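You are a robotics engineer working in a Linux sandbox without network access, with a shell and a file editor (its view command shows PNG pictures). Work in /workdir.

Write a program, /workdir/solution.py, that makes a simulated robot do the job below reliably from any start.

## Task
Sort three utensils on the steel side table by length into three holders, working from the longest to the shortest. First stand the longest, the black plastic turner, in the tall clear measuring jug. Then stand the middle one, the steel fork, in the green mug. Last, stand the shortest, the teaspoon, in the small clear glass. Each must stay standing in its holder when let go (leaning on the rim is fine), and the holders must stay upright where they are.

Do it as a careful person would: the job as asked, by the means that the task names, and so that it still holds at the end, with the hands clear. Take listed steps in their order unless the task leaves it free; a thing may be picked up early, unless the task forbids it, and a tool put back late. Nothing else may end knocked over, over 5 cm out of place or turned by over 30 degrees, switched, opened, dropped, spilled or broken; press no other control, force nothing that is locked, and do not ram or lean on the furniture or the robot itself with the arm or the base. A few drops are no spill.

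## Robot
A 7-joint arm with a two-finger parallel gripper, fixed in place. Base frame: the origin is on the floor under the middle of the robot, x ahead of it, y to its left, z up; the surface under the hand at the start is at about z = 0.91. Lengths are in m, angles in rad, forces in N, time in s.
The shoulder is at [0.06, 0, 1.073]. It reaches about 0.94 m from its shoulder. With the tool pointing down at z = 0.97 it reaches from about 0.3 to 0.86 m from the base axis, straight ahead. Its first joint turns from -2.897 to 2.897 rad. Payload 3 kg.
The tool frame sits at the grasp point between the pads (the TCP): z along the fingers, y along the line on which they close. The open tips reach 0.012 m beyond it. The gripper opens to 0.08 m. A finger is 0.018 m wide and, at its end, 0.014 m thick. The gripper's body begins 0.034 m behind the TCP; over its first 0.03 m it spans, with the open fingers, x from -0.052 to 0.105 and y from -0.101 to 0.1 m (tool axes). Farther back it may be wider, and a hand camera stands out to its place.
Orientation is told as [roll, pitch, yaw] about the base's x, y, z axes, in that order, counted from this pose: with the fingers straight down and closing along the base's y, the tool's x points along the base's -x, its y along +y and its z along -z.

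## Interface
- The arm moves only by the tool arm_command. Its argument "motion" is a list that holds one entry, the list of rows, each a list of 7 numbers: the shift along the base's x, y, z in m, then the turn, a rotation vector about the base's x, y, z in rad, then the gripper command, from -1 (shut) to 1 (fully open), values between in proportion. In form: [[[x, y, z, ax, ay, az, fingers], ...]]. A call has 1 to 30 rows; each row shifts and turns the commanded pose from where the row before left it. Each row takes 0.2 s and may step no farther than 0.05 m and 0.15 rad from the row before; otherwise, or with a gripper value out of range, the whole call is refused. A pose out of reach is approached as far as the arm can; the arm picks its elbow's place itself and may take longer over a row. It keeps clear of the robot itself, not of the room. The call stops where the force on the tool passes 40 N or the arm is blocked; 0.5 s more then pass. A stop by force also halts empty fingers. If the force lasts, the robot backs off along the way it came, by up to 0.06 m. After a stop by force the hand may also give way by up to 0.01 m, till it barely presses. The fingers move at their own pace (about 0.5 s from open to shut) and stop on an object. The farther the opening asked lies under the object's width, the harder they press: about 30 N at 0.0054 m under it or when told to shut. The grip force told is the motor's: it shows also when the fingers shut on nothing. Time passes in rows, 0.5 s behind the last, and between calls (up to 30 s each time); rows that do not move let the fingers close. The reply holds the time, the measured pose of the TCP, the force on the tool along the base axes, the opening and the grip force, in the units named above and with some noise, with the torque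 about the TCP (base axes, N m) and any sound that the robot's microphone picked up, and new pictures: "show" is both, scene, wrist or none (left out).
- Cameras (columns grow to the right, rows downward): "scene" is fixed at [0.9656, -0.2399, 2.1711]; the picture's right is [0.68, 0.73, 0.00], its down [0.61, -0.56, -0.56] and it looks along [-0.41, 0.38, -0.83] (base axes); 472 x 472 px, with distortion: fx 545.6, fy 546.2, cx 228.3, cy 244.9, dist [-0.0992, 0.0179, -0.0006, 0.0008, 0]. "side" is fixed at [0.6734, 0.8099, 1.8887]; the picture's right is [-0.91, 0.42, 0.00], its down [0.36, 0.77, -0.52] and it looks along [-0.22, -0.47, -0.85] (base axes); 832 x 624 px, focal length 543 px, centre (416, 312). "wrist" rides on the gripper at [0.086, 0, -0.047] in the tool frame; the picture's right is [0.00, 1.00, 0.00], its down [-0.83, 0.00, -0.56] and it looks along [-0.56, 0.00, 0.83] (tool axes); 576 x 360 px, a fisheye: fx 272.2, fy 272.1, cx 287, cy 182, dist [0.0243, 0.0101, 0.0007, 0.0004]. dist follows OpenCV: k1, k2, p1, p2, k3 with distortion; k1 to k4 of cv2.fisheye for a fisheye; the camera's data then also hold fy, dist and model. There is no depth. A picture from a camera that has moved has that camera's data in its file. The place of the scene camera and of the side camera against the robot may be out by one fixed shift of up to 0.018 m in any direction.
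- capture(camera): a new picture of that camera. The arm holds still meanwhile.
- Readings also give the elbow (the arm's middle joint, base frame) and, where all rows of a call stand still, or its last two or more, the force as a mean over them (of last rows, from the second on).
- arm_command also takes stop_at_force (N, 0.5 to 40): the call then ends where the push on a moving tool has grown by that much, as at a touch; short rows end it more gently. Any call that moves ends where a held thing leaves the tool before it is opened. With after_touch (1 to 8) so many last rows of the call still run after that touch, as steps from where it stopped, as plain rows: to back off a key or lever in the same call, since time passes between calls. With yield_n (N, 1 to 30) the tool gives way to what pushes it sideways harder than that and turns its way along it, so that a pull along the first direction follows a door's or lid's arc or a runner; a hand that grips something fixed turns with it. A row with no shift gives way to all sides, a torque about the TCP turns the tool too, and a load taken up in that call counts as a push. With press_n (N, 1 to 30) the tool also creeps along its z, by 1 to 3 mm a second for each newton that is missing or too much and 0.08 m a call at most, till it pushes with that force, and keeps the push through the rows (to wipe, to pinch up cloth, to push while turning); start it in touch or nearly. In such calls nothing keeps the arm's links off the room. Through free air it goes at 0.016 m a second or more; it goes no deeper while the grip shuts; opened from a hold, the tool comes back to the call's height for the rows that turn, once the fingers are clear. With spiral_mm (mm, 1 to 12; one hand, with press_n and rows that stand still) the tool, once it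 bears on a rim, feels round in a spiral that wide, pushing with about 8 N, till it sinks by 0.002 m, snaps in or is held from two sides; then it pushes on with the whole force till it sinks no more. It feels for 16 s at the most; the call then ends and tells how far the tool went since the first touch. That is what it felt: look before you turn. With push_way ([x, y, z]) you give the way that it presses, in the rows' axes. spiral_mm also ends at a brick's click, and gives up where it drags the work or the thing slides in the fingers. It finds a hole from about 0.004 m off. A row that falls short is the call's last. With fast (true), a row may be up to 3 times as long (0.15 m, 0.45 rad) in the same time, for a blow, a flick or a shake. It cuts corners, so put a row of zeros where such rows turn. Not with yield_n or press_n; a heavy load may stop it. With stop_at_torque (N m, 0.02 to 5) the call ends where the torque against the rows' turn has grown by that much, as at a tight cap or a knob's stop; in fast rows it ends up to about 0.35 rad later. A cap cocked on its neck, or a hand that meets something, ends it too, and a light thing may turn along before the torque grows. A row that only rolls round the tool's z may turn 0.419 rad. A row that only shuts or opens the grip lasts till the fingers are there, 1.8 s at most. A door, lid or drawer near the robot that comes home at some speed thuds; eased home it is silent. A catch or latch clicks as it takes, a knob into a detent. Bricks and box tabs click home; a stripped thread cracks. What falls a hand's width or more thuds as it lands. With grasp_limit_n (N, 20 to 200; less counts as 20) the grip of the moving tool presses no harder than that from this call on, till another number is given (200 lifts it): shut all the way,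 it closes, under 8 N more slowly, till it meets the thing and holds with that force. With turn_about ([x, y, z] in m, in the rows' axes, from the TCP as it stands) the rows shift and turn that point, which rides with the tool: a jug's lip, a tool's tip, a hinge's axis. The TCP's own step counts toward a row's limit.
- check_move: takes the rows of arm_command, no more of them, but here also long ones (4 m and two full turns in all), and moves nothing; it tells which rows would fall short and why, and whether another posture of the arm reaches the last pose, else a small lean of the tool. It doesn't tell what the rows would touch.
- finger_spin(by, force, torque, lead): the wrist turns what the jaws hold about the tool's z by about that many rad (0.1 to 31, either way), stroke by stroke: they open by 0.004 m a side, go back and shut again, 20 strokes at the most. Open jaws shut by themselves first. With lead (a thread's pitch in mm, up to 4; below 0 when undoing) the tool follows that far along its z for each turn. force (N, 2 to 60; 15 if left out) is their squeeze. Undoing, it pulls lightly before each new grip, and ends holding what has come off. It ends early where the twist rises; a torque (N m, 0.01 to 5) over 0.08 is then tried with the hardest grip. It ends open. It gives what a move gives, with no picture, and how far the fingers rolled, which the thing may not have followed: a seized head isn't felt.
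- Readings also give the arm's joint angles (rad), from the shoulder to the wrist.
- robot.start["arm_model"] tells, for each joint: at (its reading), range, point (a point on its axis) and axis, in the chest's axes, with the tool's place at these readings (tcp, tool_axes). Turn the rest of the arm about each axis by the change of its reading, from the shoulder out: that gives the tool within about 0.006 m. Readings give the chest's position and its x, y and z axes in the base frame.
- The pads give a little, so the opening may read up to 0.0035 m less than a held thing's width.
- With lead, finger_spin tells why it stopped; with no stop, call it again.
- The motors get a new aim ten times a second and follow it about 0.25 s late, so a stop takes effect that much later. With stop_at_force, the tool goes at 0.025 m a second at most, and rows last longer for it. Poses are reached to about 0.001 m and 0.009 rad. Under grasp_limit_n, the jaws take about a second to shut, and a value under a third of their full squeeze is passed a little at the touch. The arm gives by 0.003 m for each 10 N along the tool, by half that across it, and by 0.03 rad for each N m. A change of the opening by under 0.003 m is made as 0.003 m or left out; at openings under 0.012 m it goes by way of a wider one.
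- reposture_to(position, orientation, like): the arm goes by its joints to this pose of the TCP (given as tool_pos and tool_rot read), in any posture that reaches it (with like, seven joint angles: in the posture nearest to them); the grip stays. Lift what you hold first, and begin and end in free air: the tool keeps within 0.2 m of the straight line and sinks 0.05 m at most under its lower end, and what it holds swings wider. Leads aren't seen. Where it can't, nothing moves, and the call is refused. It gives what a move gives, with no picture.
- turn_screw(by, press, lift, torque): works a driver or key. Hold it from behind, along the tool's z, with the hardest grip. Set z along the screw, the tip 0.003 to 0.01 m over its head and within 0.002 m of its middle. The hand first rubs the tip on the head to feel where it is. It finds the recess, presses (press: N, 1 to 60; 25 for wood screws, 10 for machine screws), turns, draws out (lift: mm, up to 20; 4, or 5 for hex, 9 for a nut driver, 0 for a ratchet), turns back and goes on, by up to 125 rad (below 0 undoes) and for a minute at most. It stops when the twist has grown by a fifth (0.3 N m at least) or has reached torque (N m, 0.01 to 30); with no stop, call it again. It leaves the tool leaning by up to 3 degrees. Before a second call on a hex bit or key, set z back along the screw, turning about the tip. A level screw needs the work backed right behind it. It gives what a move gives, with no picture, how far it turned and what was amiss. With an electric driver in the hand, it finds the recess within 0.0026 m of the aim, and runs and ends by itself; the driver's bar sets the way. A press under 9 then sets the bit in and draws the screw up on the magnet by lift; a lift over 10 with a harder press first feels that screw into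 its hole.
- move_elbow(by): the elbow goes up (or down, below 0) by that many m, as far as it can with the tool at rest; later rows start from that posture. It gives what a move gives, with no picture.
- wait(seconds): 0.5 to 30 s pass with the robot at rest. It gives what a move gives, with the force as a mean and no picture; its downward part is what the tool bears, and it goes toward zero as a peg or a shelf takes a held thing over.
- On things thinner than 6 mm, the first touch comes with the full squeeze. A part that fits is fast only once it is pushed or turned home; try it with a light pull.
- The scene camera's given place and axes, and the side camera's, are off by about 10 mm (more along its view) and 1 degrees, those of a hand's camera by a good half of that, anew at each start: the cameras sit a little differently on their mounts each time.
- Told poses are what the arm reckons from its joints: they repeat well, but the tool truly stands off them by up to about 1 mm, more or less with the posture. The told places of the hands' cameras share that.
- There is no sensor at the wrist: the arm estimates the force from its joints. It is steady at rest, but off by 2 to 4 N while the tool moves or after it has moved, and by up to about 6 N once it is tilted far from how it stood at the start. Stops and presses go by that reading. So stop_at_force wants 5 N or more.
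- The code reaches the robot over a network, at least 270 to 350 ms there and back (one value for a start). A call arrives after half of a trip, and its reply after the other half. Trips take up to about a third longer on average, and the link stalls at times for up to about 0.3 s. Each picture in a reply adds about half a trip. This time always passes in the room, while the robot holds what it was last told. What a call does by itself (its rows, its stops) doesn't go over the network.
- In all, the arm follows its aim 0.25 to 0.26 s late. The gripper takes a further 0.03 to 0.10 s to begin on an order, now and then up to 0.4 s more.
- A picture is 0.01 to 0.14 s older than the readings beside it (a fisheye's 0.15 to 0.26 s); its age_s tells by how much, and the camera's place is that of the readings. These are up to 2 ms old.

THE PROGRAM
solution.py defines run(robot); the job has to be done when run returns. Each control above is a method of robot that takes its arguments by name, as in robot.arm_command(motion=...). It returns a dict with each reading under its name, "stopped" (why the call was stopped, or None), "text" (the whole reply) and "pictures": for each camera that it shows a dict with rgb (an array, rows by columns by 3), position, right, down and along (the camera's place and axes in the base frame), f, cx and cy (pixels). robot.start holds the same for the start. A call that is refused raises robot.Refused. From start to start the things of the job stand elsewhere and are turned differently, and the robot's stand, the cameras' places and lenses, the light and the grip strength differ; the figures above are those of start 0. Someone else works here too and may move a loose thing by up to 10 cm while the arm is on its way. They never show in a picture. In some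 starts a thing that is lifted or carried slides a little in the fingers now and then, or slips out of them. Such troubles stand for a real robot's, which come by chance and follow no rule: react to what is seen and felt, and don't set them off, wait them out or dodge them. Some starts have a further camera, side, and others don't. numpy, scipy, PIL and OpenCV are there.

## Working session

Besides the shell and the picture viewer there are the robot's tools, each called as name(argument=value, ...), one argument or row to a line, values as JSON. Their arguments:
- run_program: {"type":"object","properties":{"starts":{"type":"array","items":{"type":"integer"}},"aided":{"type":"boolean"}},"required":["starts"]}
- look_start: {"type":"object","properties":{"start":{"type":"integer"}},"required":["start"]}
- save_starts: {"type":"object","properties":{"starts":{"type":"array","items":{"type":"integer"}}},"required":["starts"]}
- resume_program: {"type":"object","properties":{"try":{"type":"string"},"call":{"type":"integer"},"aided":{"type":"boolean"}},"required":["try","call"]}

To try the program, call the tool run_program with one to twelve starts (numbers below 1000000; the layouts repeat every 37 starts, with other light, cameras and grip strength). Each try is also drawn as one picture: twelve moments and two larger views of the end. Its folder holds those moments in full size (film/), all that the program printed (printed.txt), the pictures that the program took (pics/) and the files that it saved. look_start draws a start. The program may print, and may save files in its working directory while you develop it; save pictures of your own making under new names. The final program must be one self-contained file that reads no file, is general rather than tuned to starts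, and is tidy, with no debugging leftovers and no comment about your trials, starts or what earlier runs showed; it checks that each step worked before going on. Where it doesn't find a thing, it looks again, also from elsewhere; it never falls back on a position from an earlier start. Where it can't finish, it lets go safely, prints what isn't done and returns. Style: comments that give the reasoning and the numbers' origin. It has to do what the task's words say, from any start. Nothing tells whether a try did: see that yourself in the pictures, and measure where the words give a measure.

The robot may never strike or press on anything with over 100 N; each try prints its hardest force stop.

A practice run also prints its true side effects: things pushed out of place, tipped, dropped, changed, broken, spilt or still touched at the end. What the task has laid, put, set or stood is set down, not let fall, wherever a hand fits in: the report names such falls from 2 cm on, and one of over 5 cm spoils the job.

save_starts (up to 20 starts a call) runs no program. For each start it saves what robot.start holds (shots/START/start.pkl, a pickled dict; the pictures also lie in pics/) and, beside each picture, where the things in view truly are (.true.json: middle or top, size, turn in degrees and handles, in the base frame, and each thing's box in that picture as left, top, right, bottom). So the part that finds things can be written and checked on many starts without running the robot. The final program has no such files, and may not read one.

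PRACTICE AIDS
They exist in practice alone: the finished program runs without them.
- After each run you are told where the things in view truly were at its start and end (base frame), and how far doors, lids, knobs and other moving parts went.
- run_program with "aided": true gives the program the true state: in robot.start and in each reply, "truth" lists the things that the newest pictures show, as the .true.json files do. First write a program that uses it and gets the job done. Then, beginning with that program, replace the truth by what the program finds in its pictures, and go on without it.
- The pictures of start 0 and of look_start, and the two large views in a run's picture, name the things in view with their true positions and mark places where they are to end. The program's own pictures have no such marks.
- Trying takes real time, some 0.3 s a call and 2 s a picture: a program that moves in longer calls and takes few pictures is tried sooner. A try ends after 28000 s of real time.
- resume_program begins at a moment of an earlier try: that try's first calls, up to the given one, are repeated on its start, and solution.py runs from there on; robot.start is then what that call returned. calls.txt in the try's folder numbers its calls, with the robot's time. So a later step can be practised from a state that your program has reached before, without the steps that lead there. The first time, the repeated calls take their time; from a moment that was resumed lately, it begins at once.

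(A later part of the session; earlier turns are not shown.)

```bash
cd /workdir; cat src/p2_arm.py src/p3_body.py
```

```text
# ---------------------------------------------------------------- the arm's model

def row_of_balls(start, end, count, radius):
    return [(*point, radius) for point in np.linspace(start, end, count)]


# Balls (x, y, z, radius in the tool frame) that cover the hand: the spans of the robot's
# description, shared out among its parts as the hand shows in profile.
HAND_BALLS = np.array(
    row_of_balls((0, -0.082, -0.057), (0, 0.082, -0.057), 9, 0.024)        # palm
    + row_of_balls((0, -0.076, -0.086), (0, 0.076, -0.086), 5, 0.034)      # back of the hand
    + row_of_balls((-0.039, -0.012, -0.056), (-0.039, 0.012, -0.056), 2, 0.018)  # box on its side
    + row_of_balls((0.093, -0.006, -0.062), (0.093, 0.006, -0.062), 2, 0.022)    # camera
    + row_of_balls((0.07, 0, -0.08), (0.045, 0, -0.092), 2, 0.012)         # camera's stalk
    + [(0, 0, -0.135, 0.072), (0, 0, -0.2, 0.058), (0, 0, -0.25, 0.055)])  # last link


MAST = (-0.17, 0.16, 0.04, 3.0)  # the pole on the robot's own stand: x, y, radius, top


def finger_balls(opening):
    """Balls over both fingers, which are 18 mm wide and 14 mm thick at the tip."""
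    return np.array([(0, side * (opening / 2 + out), z, radius) for side in (-1, 1)
                     for out, z, radius in ((0.007, 0.003, 0.011), (0.014, -0.019, 0.015))])


class Arm:
    """Kinematics from robot.start["arm_model"], for many postures at once."""

    def __init__(self, start):
        model, chest = start["arm_model"], np.array(start["chest position"])
        self.home = np.array(model["at"])
        self.low, self.high = np.array(model["range"]).T
        self.points = np.array(model["point"]) + chest
        self.axes = unit(np.array(model["axis"]))
        self.shoulder = self.points[0]
        self.tool = pose(model["tcp"] + chest,
                         Rotation.from_matrix(np.array(model["tool_axes"]).T).as_rotvec())

    def forward(self, joints):
        """The tool's poses, and a point and the axis of each joint."""
        link = np.tile(np.eye(4), (len(joints), 1, 1))
        points, axes = [], []
        for point, axis, angle in zip(self.points, self.axes, (joints - self.home).T):
            points.append(link[:, :3, :3] @ point + link[:, :3, 3])
            axes.append(link[:, :3, :3] @ axis)
            cross, angle = np.cross(np.eye(3), axis), angle[:, None, None]
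            link[:, :3, :3] = link[:, :3, :3] @ (np.eye(3) + np.sin(angle) * cross
                                                 + (1 - np.cos(angle)) * (cross @ cross))
            link[:, :3, 3] = points[-1] - link[:, :3, :3] @ point
        return link @ self.tool, np.stack(points, 1), np.stack(axes, 1)

    def solve(self, goals, joints, settle=0):
        """Damped least squares from these postures; gives the postures and their misses.

        For `settle` further rounds the spare freedom eases the joints off their ends and keeps
        the elbow up.  Without it the steps are the shortest, as are the robot's own in a row.
        """
        for step in range(settle + 15):
            tools, points, axes = self.forward(joints)
            # A turn of 1 rad counts as 0.3 m.
            miss = np.hstack([goals[..., :3, 3] - tools[:, :3, 3], 0.3 * turn_between(tools, goals)])
            columns = np.concatenate([np.cross(axes, tools[:, None, :3, 3] - points), 0.3 * axes], 2)
            rows = columns.transpose(0, 2, 1)
            ease = np.zeros_like(joints)
            if step < settle:
                ease = np.clip(joints, self.low + 0.4, self.high - 0.4) - joints
                ease[:, 2] -= 0.1 * joints[:, 2]
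            change = ease + (columns @ np.linalg.solve(rows @ columns + 2e-4 * np.eye(6),
                                                       miss[..., None] - rows @ ease[..., None]))[..., 0]
            change /= np.maximum(1, np.abs(change).max(1, keepdims=True) / 0.35)
            joints = np.clip(joints + change, self.low + 0.04, self.high - 0.04)
        return joints, norm(miss)

    def bend(self, joints, points):
        """The nearest postures that have the TCP at these points, however the tool turns."""
        for _ in range(8):
            tools, pivots, axes = self.forward(joints)
            columns = np.cross(axes, tools[:, None, :3, 3] - pivots)
            change = (columns @ np.linalg.solve(columns.transpose(0, 2, 1) @ columns + 1e-3 * np.eye(3),
                                                (points - tools[:, :3, 3])[..., None]))[..., 0]
            joints = np.clip(joints + np.clip(change, -0.3, 0.3), self.low + 0.04, self.high - 0.04)
            joints[:, 3] = np.maximum(joints[:, 3], 0.56)
        return joints

    def seeds(self, goals):
        """Eight postures for each goal to search from, spread over the wrist's two rolls."""
        wrists = [(-1.4, -2.6), (-1.4, -0.5), (-1.4, 1.2), (0, -3), (0, -1.5), (0, 0), (1.4, -2), (1.4, 0.5)]
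        joints = np.tile([[0, 0.3, 0, 1.7, five, 1.2, seven] for five, seven in wrists], (len(goals), 1, 1))
        joints[:, :, 0] = bearing(goals[:, :3, 3] - self.shoulder)[:, None]
        return joints

    def overreach(self, tools):
        """A guess at the elbow's strain from the wrist's distance alone; infinite out of reach."""
        # The wrist lies 0.2075 m behind the TCP and 0.088 m off the tool's axis, to any side;
        # the straight arm holds it 0.719 m from the shoulder.
        shoulder = apply(np.linalg.inv(tools), self.shoulder[None])[..., 0, :]
        distance = np.hypot(norm(shoulder[..., :2]) - 0.088, shoulder[..., 2] + 0.2075)
        return np.where(distance > 0.719, np.inf, np.clip((distance - 0.70) / 0.01, 0, None))

    def strain(self, joints):
        """0 for an easy posture; it grows near the joints' ends and with a straight elbow or wrist."""
        to_end = np.minimum(joints - self.low, self.high - joints)
        # The elbow is straight at 0.47 rad, where the arm cannot follow a row outward, and the
        # wrist at 0, where its two rolls line up and would have to spin.
        short = np.column_stack([0.3 - to_end, 0.85 - joints[:, 3], 0.45 - joints[:, 5], np.abs(joints[:, 4]) - 2.2])
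        return np.where((joints[:, 3] > 0.56) & (joints[:, 5] > 0.15),
                        6 * np.clip(short, 0, None).sum(1) + 0.3 * np.abs(joints[:, 2]), np.inf)

    def clearance(self, joints, obstacles, opening, load):
        """The least gap from hand, arm and load (balls in the tool frame) to anything else."""
        tools, points, axes = self.forward(joints)
        elbow, wrist = points[:, 3], points[:, 5]
        # Wrist and forearm are about 0.11 m thick, and bulge along the sixth axis.
        links = np.stack([wrist, wrist + 0.055 * axes[:, 5], wrist - 0.055 * axes[:, 5]]
                         + [wrist + share * (elbow - wrist) for share in (0.25, 0.5, 0.75, 1)], 1)
        obstacles = [*obstacles, MAST]
        gap = np.minimum(hand_clearance(tools, obstacles, opening, load),
                         np.minimum(gaps(links, obstacles), links[..., 2] - TABLE).min(1) - 0.058)
        # The robot's own column and upper arm, as rods of 0.085 m radius.
        balls = np.vstack([HAND_BALLS, load])
        centres = apply(tools, balls[:, :3]) - self.shoulder
        for rod in (-0.35 * UP[None], elbow - self.shoulder):
            along = np.clip((centres @ rod[:, :, None]) / (rod ** 2).sum(1)[:, None, None], 0, 1)
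            gap = np.minimum(gap, (norm(centres - along * rod[:, None]) - balls[:, 3]).min(1) - 0.085)
        return gap


def gaps(points, obstacles):
    """Distance from points to the nearest obstacle, an upright cylinder (x, y, radius, top)."""
    gap = np.full(points.shape[:-1], 1.0)
    for x, y, radius, top in obstacles:
        aside, above = np.sqrt((points[..., 0] - x) ** 2 + (points[..., 1] - y) ** 2) - radius, points[..., 2] - top
        gap = np.minimum(gap, np.where((aside > 0) & (above > 0), np.sqrt(aside ** 2 + above ** 2),
                                       np.maximum(aside, above)))
    return gap


def hand_clearance(tools, obstacles, opening, load):
    """The least gap round the hand.  Only the fingers and the load are meant to meet the table."""
    balls = np.vstack([HAND_BALLS, finger_balls(opening), load])
    centres = apply(tools, balls[:, :3])
    # The table's height is known exactly, so a gap to it counts as 8 mm more than others.
    over_table = centres[..., :len(HAND_BALLS), 2] - HAND_BALLS[:, 3] - TABLE + 0.008
    return np.minimum((gaps(centres, obstacles) - balls[:, 3]).min(-1), over_table.min(-1))


NO_LOAD = np.zeros((0, 4))


@dataclass
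class Plan:
    """One of several candidate moves: its tool poses, the postures there, and its cost."""
    index: int
    tools: np.ndarray
    joints: np.ndarray
    cost: float


def plan_moves(arm, joints_now, moves, costs, obstacles, opening, load=NO_LOAD, most=60):
    """Plans for the candidate moves that the arm can make, the cheapest first.

    A move is a list of tool poses along a line; the first is the most hemmed in and the last
    is the one in free air, where the arm arrives.
    """
    def crowding(gap):
        # 4 mm is about what the places are good to; a gap under 30 mm is taken only at need.
        return np.where(gap < 0.004, np.inf, 3 * np.clip(1 - gap / 0.03, 0, None) ** 2)

    # The costly search for postures is spent on the moves that look best without it.
    rough = costs + arm.overreach(moves).max(1)
    tried = np.flatnonzero(np.isfinite(rough))
    rough[tried] += crowding(hand_clearance(moves[tried], obstacles, opening, load).min(1))
    tried = np.argsort(rough)[:min(most, np.isfinite(rough).sum())]
    if not len(tried):
        return []
    joints = arm.seeds(moves[tried, 0])
    tried, joints = np.repeat(tried, joints.shape[1]), joints.reshape(-1, 7)
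    postures, strain, gap = [], 0, 1
    for key in range(moves.shape[1]):
        joints, miss = arm.solve(moves[tried, key], joints, settle=0 if key else 25)
        postures.append(joints)
        strain = np.maximum(strain, np.where(miss < 5e-4, arm.strain(joints), np.inf))
        gap = np.minimum(gap, arm.clearance(joints, obstacles, opening, load))
    total = costs[tried] + strain + crowding(gap) + 0.1 * np.abs(joints - joints_now).sum(1)
    postures, plans = np.stack(postures, 1), {}
    for k in np.argsort(total)[:np.isfinite(total).sum()]:
        plans.setdefault(tried[k], Plan(tried[k], moves[tried[k]], postures[k], total[k]))
    return list(plans.values())


# ---------------------------------------------------------------- moving

HAND_DOWN = about("y", np.pi)  # the tool at roll, pitch and yaw 0


class Body:
    """Moves the robot and keeps its newest readings."""

    def __init__(self, robot):
        self.robot, self.arm = robot, Arm(robot.start)
        self.opening = robot.start["grip_width"]  # as last asked
        self.load = NO_LOAD
        self.note(robot.start)

    def note(self, reply):
        self.joints, self.width = np.array(reply["joint angles"]), reply["grip_width"]
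        self.tool = pose(reply["tool_pos"], Rotation.from_euler("xyz", reply["tool_rot"]).as_rotvec()) @ HAND_DOWN
        self.stopped = reply["stopped"]

    def gripping(self):
        # The thinnest handle is 4.6 mm wide, and the pads may hide 3.5 mm of that.
        return self.opening == 0 and self.width > 0.001

    def rows(self, rows, **options):
        fingers = self.opening / 0.04 - 1
        self.note(self.robot.arm_command(motion=[[[*map(float, row), fingers] for row in rows]], **options))

    def grip(self, opening):
        self.opening = opening
        self.rows(np.zeros((2, 6)))

    def slide(self, goal, step=0.02, **options):
        """Goes straight to a pose, or till something stops the tool."""
        shift, turn = goal[:3, 3] - self.tool[:3, 3], turn_between(self.tool, goal)
        count = int(np.clip(max(norm(shift) / step, norm(turn) / 0.1) + 1, 1, 30))
        self.rows([np.hstack([shift, turn]) / count] * count, **options)

    def feel(self, goal):
        """Goes slowly to a pose and stops at a touch: 7 N is just over the reading's own error."""
        self.slide(goal, step=0.004, stop_at_force=7)

    def check(self, goal):
        if len(self.load) and not self.gripping():
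            raise Trouble("the utensil slipped out of the fingers")
        if self.stopped or norm(goal[:3, 3] - self.tool[:3, 3]) > 0.005:
            raise Trouble(f"the arm fell short: {self.stopped}")

    def go(self, goal):
        self.slide(goal)
        self.check(goal)

    def route(self, joints, obstacles, risk):
        """Postures that lead to this one, as low and as straight as the room allows.

        The joints give the hand's turn on the way, and the TCP is held to a line that may rise
        and bow.  A load is led where `risk` tells that it would land best if it slipped.
        """
        ends = np.array([self.joints, joints])
        start, end = self.arm.forward(ends)[0][:, :3, 3]
        rise, bow = combinations((0, 0.03, 0.06, 0.1, 0.15, 0.2, 0.27), (0, -0.06, 0.06, -0.14, 0.14))[..., None, None]
        share = np.linspace(0, 1, 33)[:, None]
        across = np.clip((share - rise / 2) / (1 - rise), 0, 1)  # a high way starts and ends straight up
        hump = np.minimum(1, 4 * np.minimum(share, 1 - share))
        points = (start + across * (end - start) + rise * hump * UP
                  + bow * np.sin(np.pi * across) * heading(bearing(end - start) + np.pi / 2))
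        radial = (points - self.arm.shoulder) * [1, 1, 0]
        points += hump * unit(radial) * np.clip(0.33 - norm(radial), 0, None)[..., None]  # round the column
        routes = self.arm.bend((ends[0] + across * (ends[1] - ends[0])).reshape(-1, 7), points.reshape(-1, 3))
        gap = self.arm.clearance(routes, obstacles, self.opening, self.load).reshape(len(points), -1)
        tools = self.arm.forward(routes)[0].reshape(len(points), -1, 4, 4)
        # Ask for 30 mm of room, but near either end for little more than it has itself.
        need = (gap[0, [0, -1]] - 0.003 + 0.12 * norm(tools[..., None, :3, 3] - [start, end])).min(-1)
        lack = np.clip(np.minimum(need, 0.03) - gap, 0, None).max(1)
        lengths = norm(np.diff(tools[..., :3, 3], axis=1))
        if len(self.load):
            lengths *= 1 + 2 * risk(apply(tools[:, 1:], self.load[:, :3].mean(0)[None])[..., 0, :])
        cost = 60 * lack + lengths.sum(1)
        best = cost.argmin()
        debug('route', rise.ravel()[best], bow.ravel()[best], round(lack[best], 3), round(gap[best].min(), 3))
        if lack[best] > 0.015:
            raise Trouble("there is no clear way for the arm")
        return routes.reshape(len(points), -1, 7)[best]

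    def travel(self, goal, joints, obstacles, risk):
        """Follows a route in hops so short that the joints' straight way stays within 8 mm of it."""
        route, at = self.route(joints, obstacles, risk), 0
        tools = self.arm.forward(route)[0]
        tools[-1] = goal
        while at < len(route) - 1:
            to = at + 1
            while to < len(route) - 1 and np.abs(route[to + 1] - route[at]).max() < 0.7:
                cut = self.arm.forward(np.linspace(route[at], route[to + 1], to + 2 - at))[0]
                if norm(cut[:, :3, 3] - tools[at:to + 2, :3, 3]).max() > 0.008:
                    break
                to += 1
            angles = Rotation.from_matrix((tools[to] @ HAND_DOWN)[:3, :3]).as_euler("xyz")
            try:
                self.note(self.robot.reposture_to(position=tools[to, :3, 3].tolist(),
                                                  orientation=angles.tolist(), like=route[to].tolist()))
            except self.robot.Refused:
                debug('refused')
                self.slide(tools[to])  # a hop is short enough to be made by rows as well
            self.check(tools[to])
            at = to
```

```bash
cd /workdir; cat src/p4_view.py src/p5_eyes.py
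```

```text
# ---------------------------------------------------------------- pictures

CELL = 0.004  # of the grids on which things are searched for: under the thinnest handle's width


def edge_field(rgb):
    """Each pixel's edge as a complex number: about 1 long on a clear edge, at twice its normal's angle.

    Doubling the angle makes bright-on-dark and dark-on-bright the same, as steel and glass need,
    and lets the edges of a speckled floor cancel.
    """
    logs = np.log(rgb.astype(np.float32) + 20)
    grey = logs.mean(2)
    # Colour is grainier than brightness, so it is smoothed more and counts for less.
    layers = (cv2.GaussianBlur(grey, (0, 0), 0.7), 0.7 * cv2.GaussianBlur(logs[..., 1] - grey, (0, 0), 1.2))
    slopes = [(cv2.Sobel(layer, -1, 1, 0) + 1j * cv2.Sobel(layer, -1, 0, 1)) / 8 for layer in layers]
    power = sum(np.abs(slope) ** 2 for slope in slopes)
    # An edge must stand out from the grain and the shading around it; among edges, all count alike.
    usual = cv2.medianBlur(np.uint8(np.clip(np.sqrt(power) * 4000, 0, 255)), 21) / np.float32(4000)
    return sum(slope ** 2 for slope in slopes) / (cv2.dilate(power, np.ones((3, 3))) + (2 * usual + 0.003) ** 2)


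def glint_field(rgb, size):
    """From 0 to 1, how far each pixel is from the median of so many around it.

    Polished steel mirrors the room and so stands out all over, while the table, its shading and
    even its straight edge all follow their median.
    """
    grey = np.uint8(rgb.mean(2))
    median = cv2.medianBlur(grey, int(np.clip(size, 15, 151)) | 1)
    departure = np.abs(np.log((cv2.GaussianBlur(np.float32(grey), (0, 0), 0.6) + 20) / (np.float32(median) + 20)))
    return departure / (departure + 0.06)  # 6 % is well over the cameras' grain


def layers(values):
    """Complex numbers as the pairs of real ones that OpenCV works on."""
    return np.ascontiguousarray(values, np.complex64)[..., None].view(np.float32)


def sample(image, pixels):
    """The values of a real or complex image at pixels x + iy, and 0 outside it."""
    where = layers(pixels.reshape(-1, pixels.shape[-1]))
    if np.iscomplexobj(image):
        return cv2.remap(layers(image), where, None, cv2.INTER_LINEAR).view(np.complex64).reshape(pixels.shape)
    return cv2.remap(image, where, None, cv2.INTER_LINEAR).reshape(pixels.shape)


class View:
    """A picture from the hand's camera; pixels are complex numbers x + iy."""

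    def __init__(self, picture, tool, width, correction):
        self.told = np.eye(4)
        self.told[:3] = np.column_stack([picture[key] for key in ("right", "down", "along", "position")])
        self.tool, self.width = tool, width
        self.focus, self.centre = (picture["f"], picture["fy"]), complex(picture["cx"], picture["cy"])
        self.lens = picture["dist"]
        self.rgb = picture['rgb']
        self.field = edge_field(picture["rgb"])
        self.glints = glint_field(picture["rgb"], 0.04 * self.focus[0] / (self.told[2, 3] - TABLE))
        self.correct(correction)

    def correct(self, correction):
        """Takes the camera's true place on its mount, and blanks the fingers and the lens's dark rim."""
        self.camera, self.blurred = self.told @ correction, {}
        self.free = np.zeros(self.field.shape, np.float32)
        cv2.circle(self.free, (round(self.centre.real), round(self.centre.imag)), round(1.1 * self.focus[0]), 1, -1)
        self.free[[0, 1, -2, -1]] = self.free[:, [0, 1, -2, -1]] = 0
        for side in (-1, 1):
            # The pad and the finger behind it, by their ends: from y to y off the pad's face, at z.
            for part in (((-0.001, 0.015, 0.011), (-0.001, 0.017, -0.009)), ((0.006, 0.017, -0.007), (0.015, 0.035, -0.04))):
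                self.blank(apply(self.tool, np.array([(x, side * (self.width / 2 + y), z) for *ys, z in part
                                                      for y in ys for x in (-0.011, 0.011)])))

    def blank(self, points):
        """Blanks the convex body between these points, as far as it is in front of the lens."""
        pixels = self.project(points[unit(points - self.camera[:3, 3]) @ self.camera[:3, 2] > 0.2])
        if len(pixels):
            hull = cv2.convexHull(np.int32(np.round(layers(pixels))))
            cv2.fillConvexPoly(self.free, hull, 0)
            cv2.polylines(self.free, [hull], True, 0, thickness=5)  # an edge is about that many pixels wide

    def without(self, places):
        """The same picture with these things blanked, so that they are not taken for others."""
        view = copy.copy(self)
        view.free, view.blurred = self.free.copy(), {}
        for shape, place in places.items():
            for solid in shape.solids:
                view.blank(apply(place, solid))
        return view

    def project(self, points, camera=None):
        camera = self.camera if camera is None else camera
        x, y, z = camera[:3, :3].T @ (points.reshape(-1, 3) - camera[:3, 3]).T
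        aside = np.sqrt(x * x + y * y) + 1e-9
        angle = np.arctan2(aside, z)
        square = np.minimum(angle * angle, 2)  # the lens's polynomial holds only within the picture
        k1, k2, k3, k4 = self.lens
        scale = angle / aside * (1 + square * (k1 + square * (k2 + square * (k3 + square * k4))))
        return (self.centre + self.focus[0] * scale * x + 1j * (self.focus[1] * scale * y)).reshape(points.shape[:-1])

    def edges(self, blur):
        """The edge field, spread by about that many pixels."""
        blur = 2.0 ** np.round(np.log2(np.clip(blur, 0.5, 16)))
        if blur not in self.blurred:
            self.blurred[blur] = cv2.GaussianBlur(layers(self.field * self.free), (0, 0), blur).view(np.complex64)[..., 0]
        # A thin edge fades as it is spread; this restores its height.
        return self.blurred[blur], np.hypot(1, blur / 0.8)

    def pixels_per_metre(self, point):
        return self.focus[0] / norm(point - self.camera[:3, 3])

    def outline(self, shape, place):
        return shape.outline(eye=(np.linalg.inv(place) @ self.camera)[:3, 3])

    def trace(self, shape, places):
        """An outline's strokes in the picture: their middles, unit normals and lengths in view."""
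        ends = self.project(apply(places, self.outline(shape, places[0]).reshape(-1, 3)))
        middles, spans = (ends[:, ::2] + ends[:, 1::2]) / 2, ends[:, 1::2] - ends[:, ::2] + 1e-9
        lengths = np.abs(spans)
        return middles, 1j * spans / lengths, lengths * sample(self.free, middles)

    def overlap(self, shape, places, slack):
        """For each place, the length of outline that lies on edges, give or take `slack` metres."""
        middles, normals, lengths = self.trace(shape, places)
        field, gain = self.edges(slack * self.pixels_per_metre(places[0, :3, 3]))
        return gain * (lengths * (sample(field, middles) / normals ** 2).real).sum(1), lengths.sum(1)

    def snap(self, shape, place, slack=0.0008):
        """The nearest edge to each stroke: its pixel, normal, strength and the stroke's length in view."""
        middles, normals, lengths = (values[0] for values in self.trace(shape, place[None]))
        reach = max(1.0, slack * self.pixels_per_metre(place[:3, 3]))
        pixels = middles[:, None] + normals[:, None] * np.linspace(-reach, reach, 9)
        strengths = (sample(self.field, pixels) / normals[:, None] ** 2).real
        return pixels[np.arange(len(pixels)), strengths.argmax(1)], normals, strengths.max(1), lengths

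    def spread_out(self, grid):
        """A level grid's pixels, their steps along its x and y, and how well each cell is seen."""
        pixels = np.complex64(self.project(grid))
        along_y, along_x = np.gradient(pixels)
        # Far parts count for less, by the pixels that they have for each cell.
        return pixels, along_x, along_y, sample(self.free, pixels) * np.minimum(np.minimum(abs(along_x), abs(along_y)), 5)

    def edges_on(self, grid):
        pixels, along_x, along_y, seen = self.spread_out(grid)
        field, gain = self.edges(0.4 * CELL * self.focus[0] / (self.camera[2, 3] - TABLE))
        normals = np.sqrt(sample(field, pixels))
        turned = (normals * along_x.conj()).real + 1j * (normals * along_y.conj()).real
        return seen * float(gain) * (abs(normals) * turned / (abs(turned) + 1e-9)) ** 2, seen

    def glints_on(self, grid):
        pixels, _, _, seen = self.spread_out(grid)
        return seen ** 2 * sample(self.glints, pixels), seen ** 2


def agreement(shape, place, views):
    """The share of the outline in view that lies on an edge, and that outline's length in pixels."""
    strengths, lengths = np.hstack([np.array(view.snap(shape, place)[2:]) for view in views])
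    return (strengths * lengths).sum() / (lengths.sum() + 20), lengths.sum()


def fit(shape, guess, spread, views, frame=None, rounds=9):
    """The pose near a guess whose outline lies best on the edges of these views.

    `spread` is the guess's doubt in shift and turn along the axes of `frame`.  Each round draws
    poses, keeps the best tenth and draws the next ones like those, on ever sharper edges.
    """
    views = [view for view in views if view.trace(shape, guess[None])[2].sum() > 20]
    if not views:
        return guess
    frame = pose(guess[:3, 3]) if frame is None else frame
    local, spread = np.linalg.inv(frame) @ guess, np.array(spread)
    draws = np.random.default_rng(0).standard_normal((rounds, 50 * np.count_nonzero(spread), 6)) * (spread > 0)
    draws[:, 0] = 0
    mean, scatter = np.zeros(6), np.eye(6)
    for draw in draws:
        steps = mean + draw @ scatter.T
        places = frame @ pose((steps * spread)[:, :3], (steps * spread)[:, 3:]) @ local
        slack = max(0.0004, 0.3 * norm(apply(places, shape.corners).std(0)).mean())
        on_edges, in_view = np.sum([view.overlap(shape, places, slack) for view in views], 0)
        scores = on_edges / (in_view.mean() + 20) - 0.004 * (steps ** 2).sum(1)
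        best = steps[np.argsort(-scores)[:len(steps) // 10]]
        # Some of the old scatter is kept, so that the search does not freeze too early.
        scatter = np.linalg.cholesky(0.85 * np.cov(best.T) + 0.15 * scatter @ scatter.T + 1e-12 * np.eye(6))
        mean = best.mean(0)
    return frame @ pose((mean * spread)[:3], (mean * spread)[3:]) @ local


def correlate(spectrum, points, weights):
    """For each cell of a field, the weighted sum of its values at these points round the cell."""
    stencil = np.zeros(spectrum.shape, np.complex64)
    np.add.at(stencil, tuple(np.round(points[..., 1::-1].reshape(-1, 2) / CELL).astype(int).T), weights.ravel())
    return fft.ifft2(spectrum * fft.fft2(stencil).conj()).real


def edge_scores(shape, views, grid, slack):
    """How well the outline matches at each turn and cell; the views may disagree by `slack` metres."""
    scores, weights, size = 0, 0, 2 * round(slack / CELL) + 1
    for group in [[view] for view in views] if slack else [views]:
        part = np.zeros((len(shape.turns), *grid.shape[:2]), np.float32)
        for lines in shape.levels:
            lines = apply(shape.rests[0], lines)
            field, seen = np.sum([view.edges_on(grid + lines[..., 2].mean() * UP) for view in group], 0)
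            spectrum, weights = fft.fft2(field), weights + seen.real
            for score, turn in zip(part, shape.turns):
                starts, ends = apply(about("z", turn), lines).swapaxes(0, 1)
                spans = (ends - starts) @ [1, 1j, 0]
                score += correlate(spectrum, np.linspace(starts, ends, 15)[1::2], np.tile(-spans ** 2 / abs(spans), 7))
        scores += np.array([cv2.blur(cv2.dilate(score, np.ones((size, size))), (size, size)) for score in part])
    # Halfway between a sum and a mean over the views: a match gains by being seen often.
    return scores / np.sqrt(cv2.blur(weights / weights.max(), (15, 15)) + 0.2)


def glint_level(glints, seen):
    """The mean over the views, as a logarithm: steel on a calm top then beats clutter among clutter."""
    return np.log((glints + 0.1) / (seen + 0.4) + 0.05)  # what is unseen counts as glinting by a quarter


def glint_scores(shape, views, grid):
    """How much more it glints on the utensil than beside it, at each turn and cell."""
    field, seen = np.sum([view.glints_on(grid + (TABLE + 0.008) * UP) for view in views], 0)
    spectrum = fft.fft2(glint_level(field, seen))
    return np.array([correlate(spectrum, apply(about("z", turn), shape.patch_points), shape.patch_weights.mean(0))
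                     for turn in shape.turns])


def candidates(shape, views, low, high, count, slack=0):
    """The best few spots for a thing between two corners, from a search over all cells and turns."""
    x, y = np.meshgrid(*(start + CELL * np.arange(fft.next_fast_len(round((end - start) / CELL)))
                         for start, end in zip(low, high)))
    grid = np.dstack([x, y, np.zeros_like(x)])
    scores = glint_scores(shape, views, grid) if shape in STEEL else edge_scores(shape, views, grid, slack)
    spots = []
    for _ in range(count):
        turn, row, column = np.unravel_index(scores.argmax(), scores.shape)
        spots.append(pose(grid[row, column], shape.turns[turn] * UP))
        # The next one must lie 24 mm off, or be turned by 30 degrees.
        alike = np.cos(np.subtract(shape.turns, shape.turns[turn])) > np.cos(30 * DEG)
        scores[alike, max(row - 6, 0):row + 7, max(column - 6, 0):column + 7] = -np.inf
    return spots


def contrast(shape, place, views):
    """For each of a utensil's parts, how much more it glints on that part than beside it."""
    glints = seen = 0
    for view in views:
        pixels = view.project(apply(place, shape.patch_points))
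        part = sample(view.free, pixels) * (view.pixels_per_metre(place[:3, 3]) * CELL) ** 2
        glints, seen = glints + part * sample(view.glints, pixels), seen + part
    return shape.patch_weights @ glint_level(glints, seen)


def calibrate(places, views, correction, doubt):
    """The camera's correction and the things' places that together fit the edges of all views best.

    With `doubt` each view first finds the things by itself, within about that many metres.
    """
    marks = []
    for (k, (shape, place)), view in itertools.product(enumerate(places.items()), views):
        if doubt and agreement(shape, place, [view])[1] > 60:
            place = fit(shape, place, (doubt, doubt, doubt / 2, 0, 0, 0), [view])
        share, length = agreement(shape, place, [view])
        if share > 0.35 and length > 60:
            pixels, normals, strengths, lengths = view.snap(shape, place)
            # An edge is placed to about half a pixel, however long its stroke.
            weights = (strengths > 0.3) * np.clip(lengths, 0, 4) ** 0.5 / 0.5
            marks.append((k, view, apply(places[shape], view.outline(shape, place).mean(1)), pixels, weights / normals))
    stated = np.repeat([0.007, 0.6 * DEG], 3)  # the mount's error, from the robot's description

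    def misses(unknowns):
        mount, shifts = pose(unknowns[:3], unknowns[3:6]), np.pad(unknowns[6:].reshape(-1, 2), ((0, 0), (0, 1)))
        return np.hstack([unknowns[:6] / stated, unknowns[6:] / 0.05] + [
            ((view.project(points + shifts[k], view.told @ mount) - pixels) * across).real
            for k, view, points, pixels, across in marks])

    start = np.hstack([correction[:3, 3], turn_between(np.eye(4), correction), np.zeros(2 * len(places))])
    best = least_squares(misses, start, loss="soft_l1", f_scale=2, x_scale=0.01).x
    debug('calib', len(marks), np.round(best[:6] * [1e3, 1e3, 1e3, 57.3, 57.3, 57.3], 1), np.round(np.abs(misses(best)).mean(), 2))
    return pose(best[:3], best[3:6]), {shape: pose((*shift, 0)) @ place
                                       for (shape, place), shift in zip(places.items(), best[6:].reshape(-1, 2))}


# ---------------------------------------------------------------- knowing where things are

# An outline on its thing agrees by 0.45 (steel, clear plastic) to 0.85 (black on white); fitted
# to a bare top or to a speckled floor it agrees by about 0.15.
CHANCE, PLAUSIBLE = 0.15, 0.35


def likeness(shape, place, views):
    """The outline's agreement and its length in view; for steel, glints count for half."""
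    share, length = agreement(shape, place, views)
    if shape in STEEL:
        parts = contrast(shape, place, views)
        share = (share + 0.5 * parts.mean() + 0.2 * parts.min()) / 2
    return share, length


def merit(shape, place, views):
    """Ranks matches by their excess over chance, weighed by how much of them was in view."""
    share, length = likeness(shape, place, views)
    return (share - CHANCE) * length ** 0.25


def on_table(shape, doubt):
    """The spread of a fit in which a thing only shifts and turns on the table."""
    return doubt, doubt, 0, 0, 0, 10 * doubt * (len(shape.turns) > 1)


class Eyes:
    """Takes pictures with the hand's camera and keeps the things' places."""

    def __init__(self, body):
        self.body, self.places, self.correction = body, {}, np.eye(4)
        self.first = self.view_of(body.robot.start)
        self.mount = np.linalg.inv(body.tool) @ self.first.camera
        shoulder = body.arm.shoulder[:2]
        self.reach = shoulder - (0.3, 1), shoulder + 1.05  # corners of all that the arm can touch in front

    def view_of(self, reply):
        return View(reply["pictures"]["wrist"], self.body.tool, self.body.width, self.correction)

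    def look(self):
        return self.view_of(self.body.robot.capture(camera="wrist"))

    def masked(self, views, *kept):
        others = {shape: place for shape, place in self.places.items() if shape not in kept}
        return [view.without(others) for view in views]

    def views_for(self, shape, views):
        """The views with all else blanked, but for the dish where this thing may lie on it."""
        on_dish = shape is TURNER or (shape in STEEL and shape in self.places and DISH in self.places
                                      and norm((self.places[shape] - self.places[DISH])[:2, 3]) < 0.2)
        return self.masked(views, shape, DISH if on_dish else None)

    # -------------------------------- the first map

    def anchor(self, views):
        """Finds the two plainest outlines in spite of the mount's error, and corrects that by them."""
        self.places.clear()
        for shape in (MUG, DISH):
            self.places[shape] = candidates(shape, views, *self.reach, 1, slack=0.009)[0] @ shape.rests[0]
        self.calibrate(views, 0.008, 0.001)
        for shape in (MUG, DISH):
            debug('anchor', shape.name, np.round(agreement(shape, self.places[shape], views), 2))
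            if agreement(shape, self.places[shape], views)[0] < PLAUSIBLE:
                del self.places[shape]

    def calibrate(self, views, *doubts):
        for doubt in doubts:
            rounds = {shape: place for shape, place in self.places.items() if isinstance(shape, Round)}
            self.correction, places = calibrate(rounds, views, self.correction, doubt)
            self.places.update(places)
            for view in views:
                view.correct(self.correction)

    def turn_handle(self, shape, views):
        """Turns a cup till its handle lies on edges."""
        if getattr(shape, "handle", None):
            places = self.places[shape] @ about("z", np.arange(0, 360, 3) * DEG)
            self.places[shape] = max(places, key=lambda place: sum(
                view.overlap(shape.handle, place[None], 0.002)[0] for view in views))

    # -------------------------------- things on the table

    def matches(self, shape, views, corners, count):
        """The best few places between two corners, roughly fitted, the best first."""
        places = [fit(shape, spot @ shape.rests[0], on_table(shape, 0.004), views, rounds=4)
                  for spot in candidates(shape, views, *corners, count)]
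        return sorted(places, key=lambda place: -merit(shape, place, views))

    def search(self, shape, views, corners):
        """The likeliest place between two corners, and how well it looks like the thing."""
        views = self.views_for(shape, views)
        tries = [(fit(shape, place @ np.linalg.inv(shape.rests[0]) @ rest, on_table(shape, 0.003), views), rest)
                 for place in self.matches(shape, views, corners, 6)[:2] for rest in shape.rests]
        # From above, face down looks much like face up, in which utensils settle far more often.
        place, _ = max(tries, key=lambda one: merit(shape, one[0], views) * (1 if one[1][2, 2] > 0 else 0.9))
        debug('search', shape.name, np.round(place[:2, 3], 3), np.round(likeness(shape, place, views), 2), [round(merit(shape, one[0], views), 2).item() for one in tries])
        return place, likeness(shape, place, views)[0]

    def follow(self, shape, view):
        """Refits a thing near its known place; tells whether the picture shows it there."""
        views = self.views_for(shape, [view])
        place = fit(shape, self.places[shape], on_table(shape, 0.005), views)
        share, length = agreement(shape, place, views)
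        debug('follow', shape.name, round(share, 2), round(likeness(shape, place, views)[0], 2), round(length), round(1e3 * apart(shape, place, self.places[shape]), 1))
        if share < PLAUSIBLE or likeness(shape, place, views)[0] < 0.28 or length < 120:
            return False
        if shape in PAIRS:
            # Pushed along its length, a utensil still covers a part of its old outline.
            for rival in self.matches(shape, views, (place[:2, 3] - 0.13, place[:2, 3] + 0.13), 3):
                if apart(shape, place, rival) > 0.025 and merit(shape, rival, views) > 1.1 * merit(shape, place, views):
                    debug('rival', round(merit(shape, rival, views), 2), round(merit(shape, place, views), 2))
                    return False
        self.places[shape] = place
        return True

    def gone(self, holder, view):
        """Whether a picture that ought to show a holder at its place plainly does not."""
        views = self.views_for(holder, [view])
        share, length = agreement(holder, fit(holder, self.places[holder], (0.002, 0.002, 0.002, 0, 0, 0), views), views)
        debug('gone?', holder.name, round(share, 2), round(length))
        return length > 150 and share < 0.25

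    # -------------------------------- utensils off the table

    def in_hand(self, shape, held, view):
        """A utensil's pose in the tool's frame, which is `held` unless the picture tells otherwise.

        One picture shows a swing between the pads mostly as a change in size, so a new pose is
        taken only where it fits clearly better than the old one does within the camera's errors.
        """
        pads = view.tool @ pose(turn=turn_between(np.eye(4), held))

        def tried(swing, spread):
            place = fit(shape, pads @ about("y", swing * DEG) @ np.linalg.inv(pads) @ view.tool @ held, spread, [view], pads)
            return agreement(shape, place, [view])[0] - 0.002 * abs(swing), place

        kept, _ = tried(0, (0.001, 0.001, 0.0015, 0.1, 0.012, 0.01))
        best, place = max((tried(swing, (0.005, 0.001, 0.002, 0.1, 0.05, 0.01)) for swing in (0, -8, 8, -16, 16, -26, 26)),
                          key=lambda one: one[0])
        debug('hand', round(kept, 2), round(best, 2), round(1e3 * apart(shape, place, view.tool @ held)))
        return np.linalg.inv(view.tool) @ place if best > max(kept + 0.08, PLAUSIBLE) else held

    def stands(self, shape, views):
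        """Whether these views, taken from different sides, show the utensil standing in its holder."""
        holder = PAIRS[shape]
        views = self.masked(views, shape, *([holder] if holder.wall == "clear" else []))
        guesses = self.places[holder] @ shape.leaning_in(holder)

        def evidence(on_edges, in_view):
            # No view counts for more than 200 pixels of outline, so that all have to agree.
            return ((on_edges / (in_view + 20) - CHANCE) * np.sqrt(np.minimum(in_view, 200))).sum(0)

        scores, tries = evidence(*np.swapaxes([view.overlap(shape, guesses, 0.002) for view in views], 0, 1)), []
        for _ in range(5):
            guess = guesses[scores.argmax()]
            scores[apart(shape, guess, guesses) < 0.015] = -np.inf
            place = fit(shape, guess, (0.003, 0.003, 0.003, 0.25, 0.04, 0.04), views, guess)
            share, length = np.transpose([agreement(shape, place, [view]) for view in views])
            tries.append((evidence(share * (length + 20), length), place))
        best, place = max(tries, key=lambda one: one[0])
        debug('stands', shape.name, round(best, 1), np.round([agreement(shape, place, [view]) for view in views], 2).tolist())
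        # That is a plausible match over 130 pixels in each of two views.
        if best > 4.5:
            self.places[shape] = place
        return best > 4.5
```

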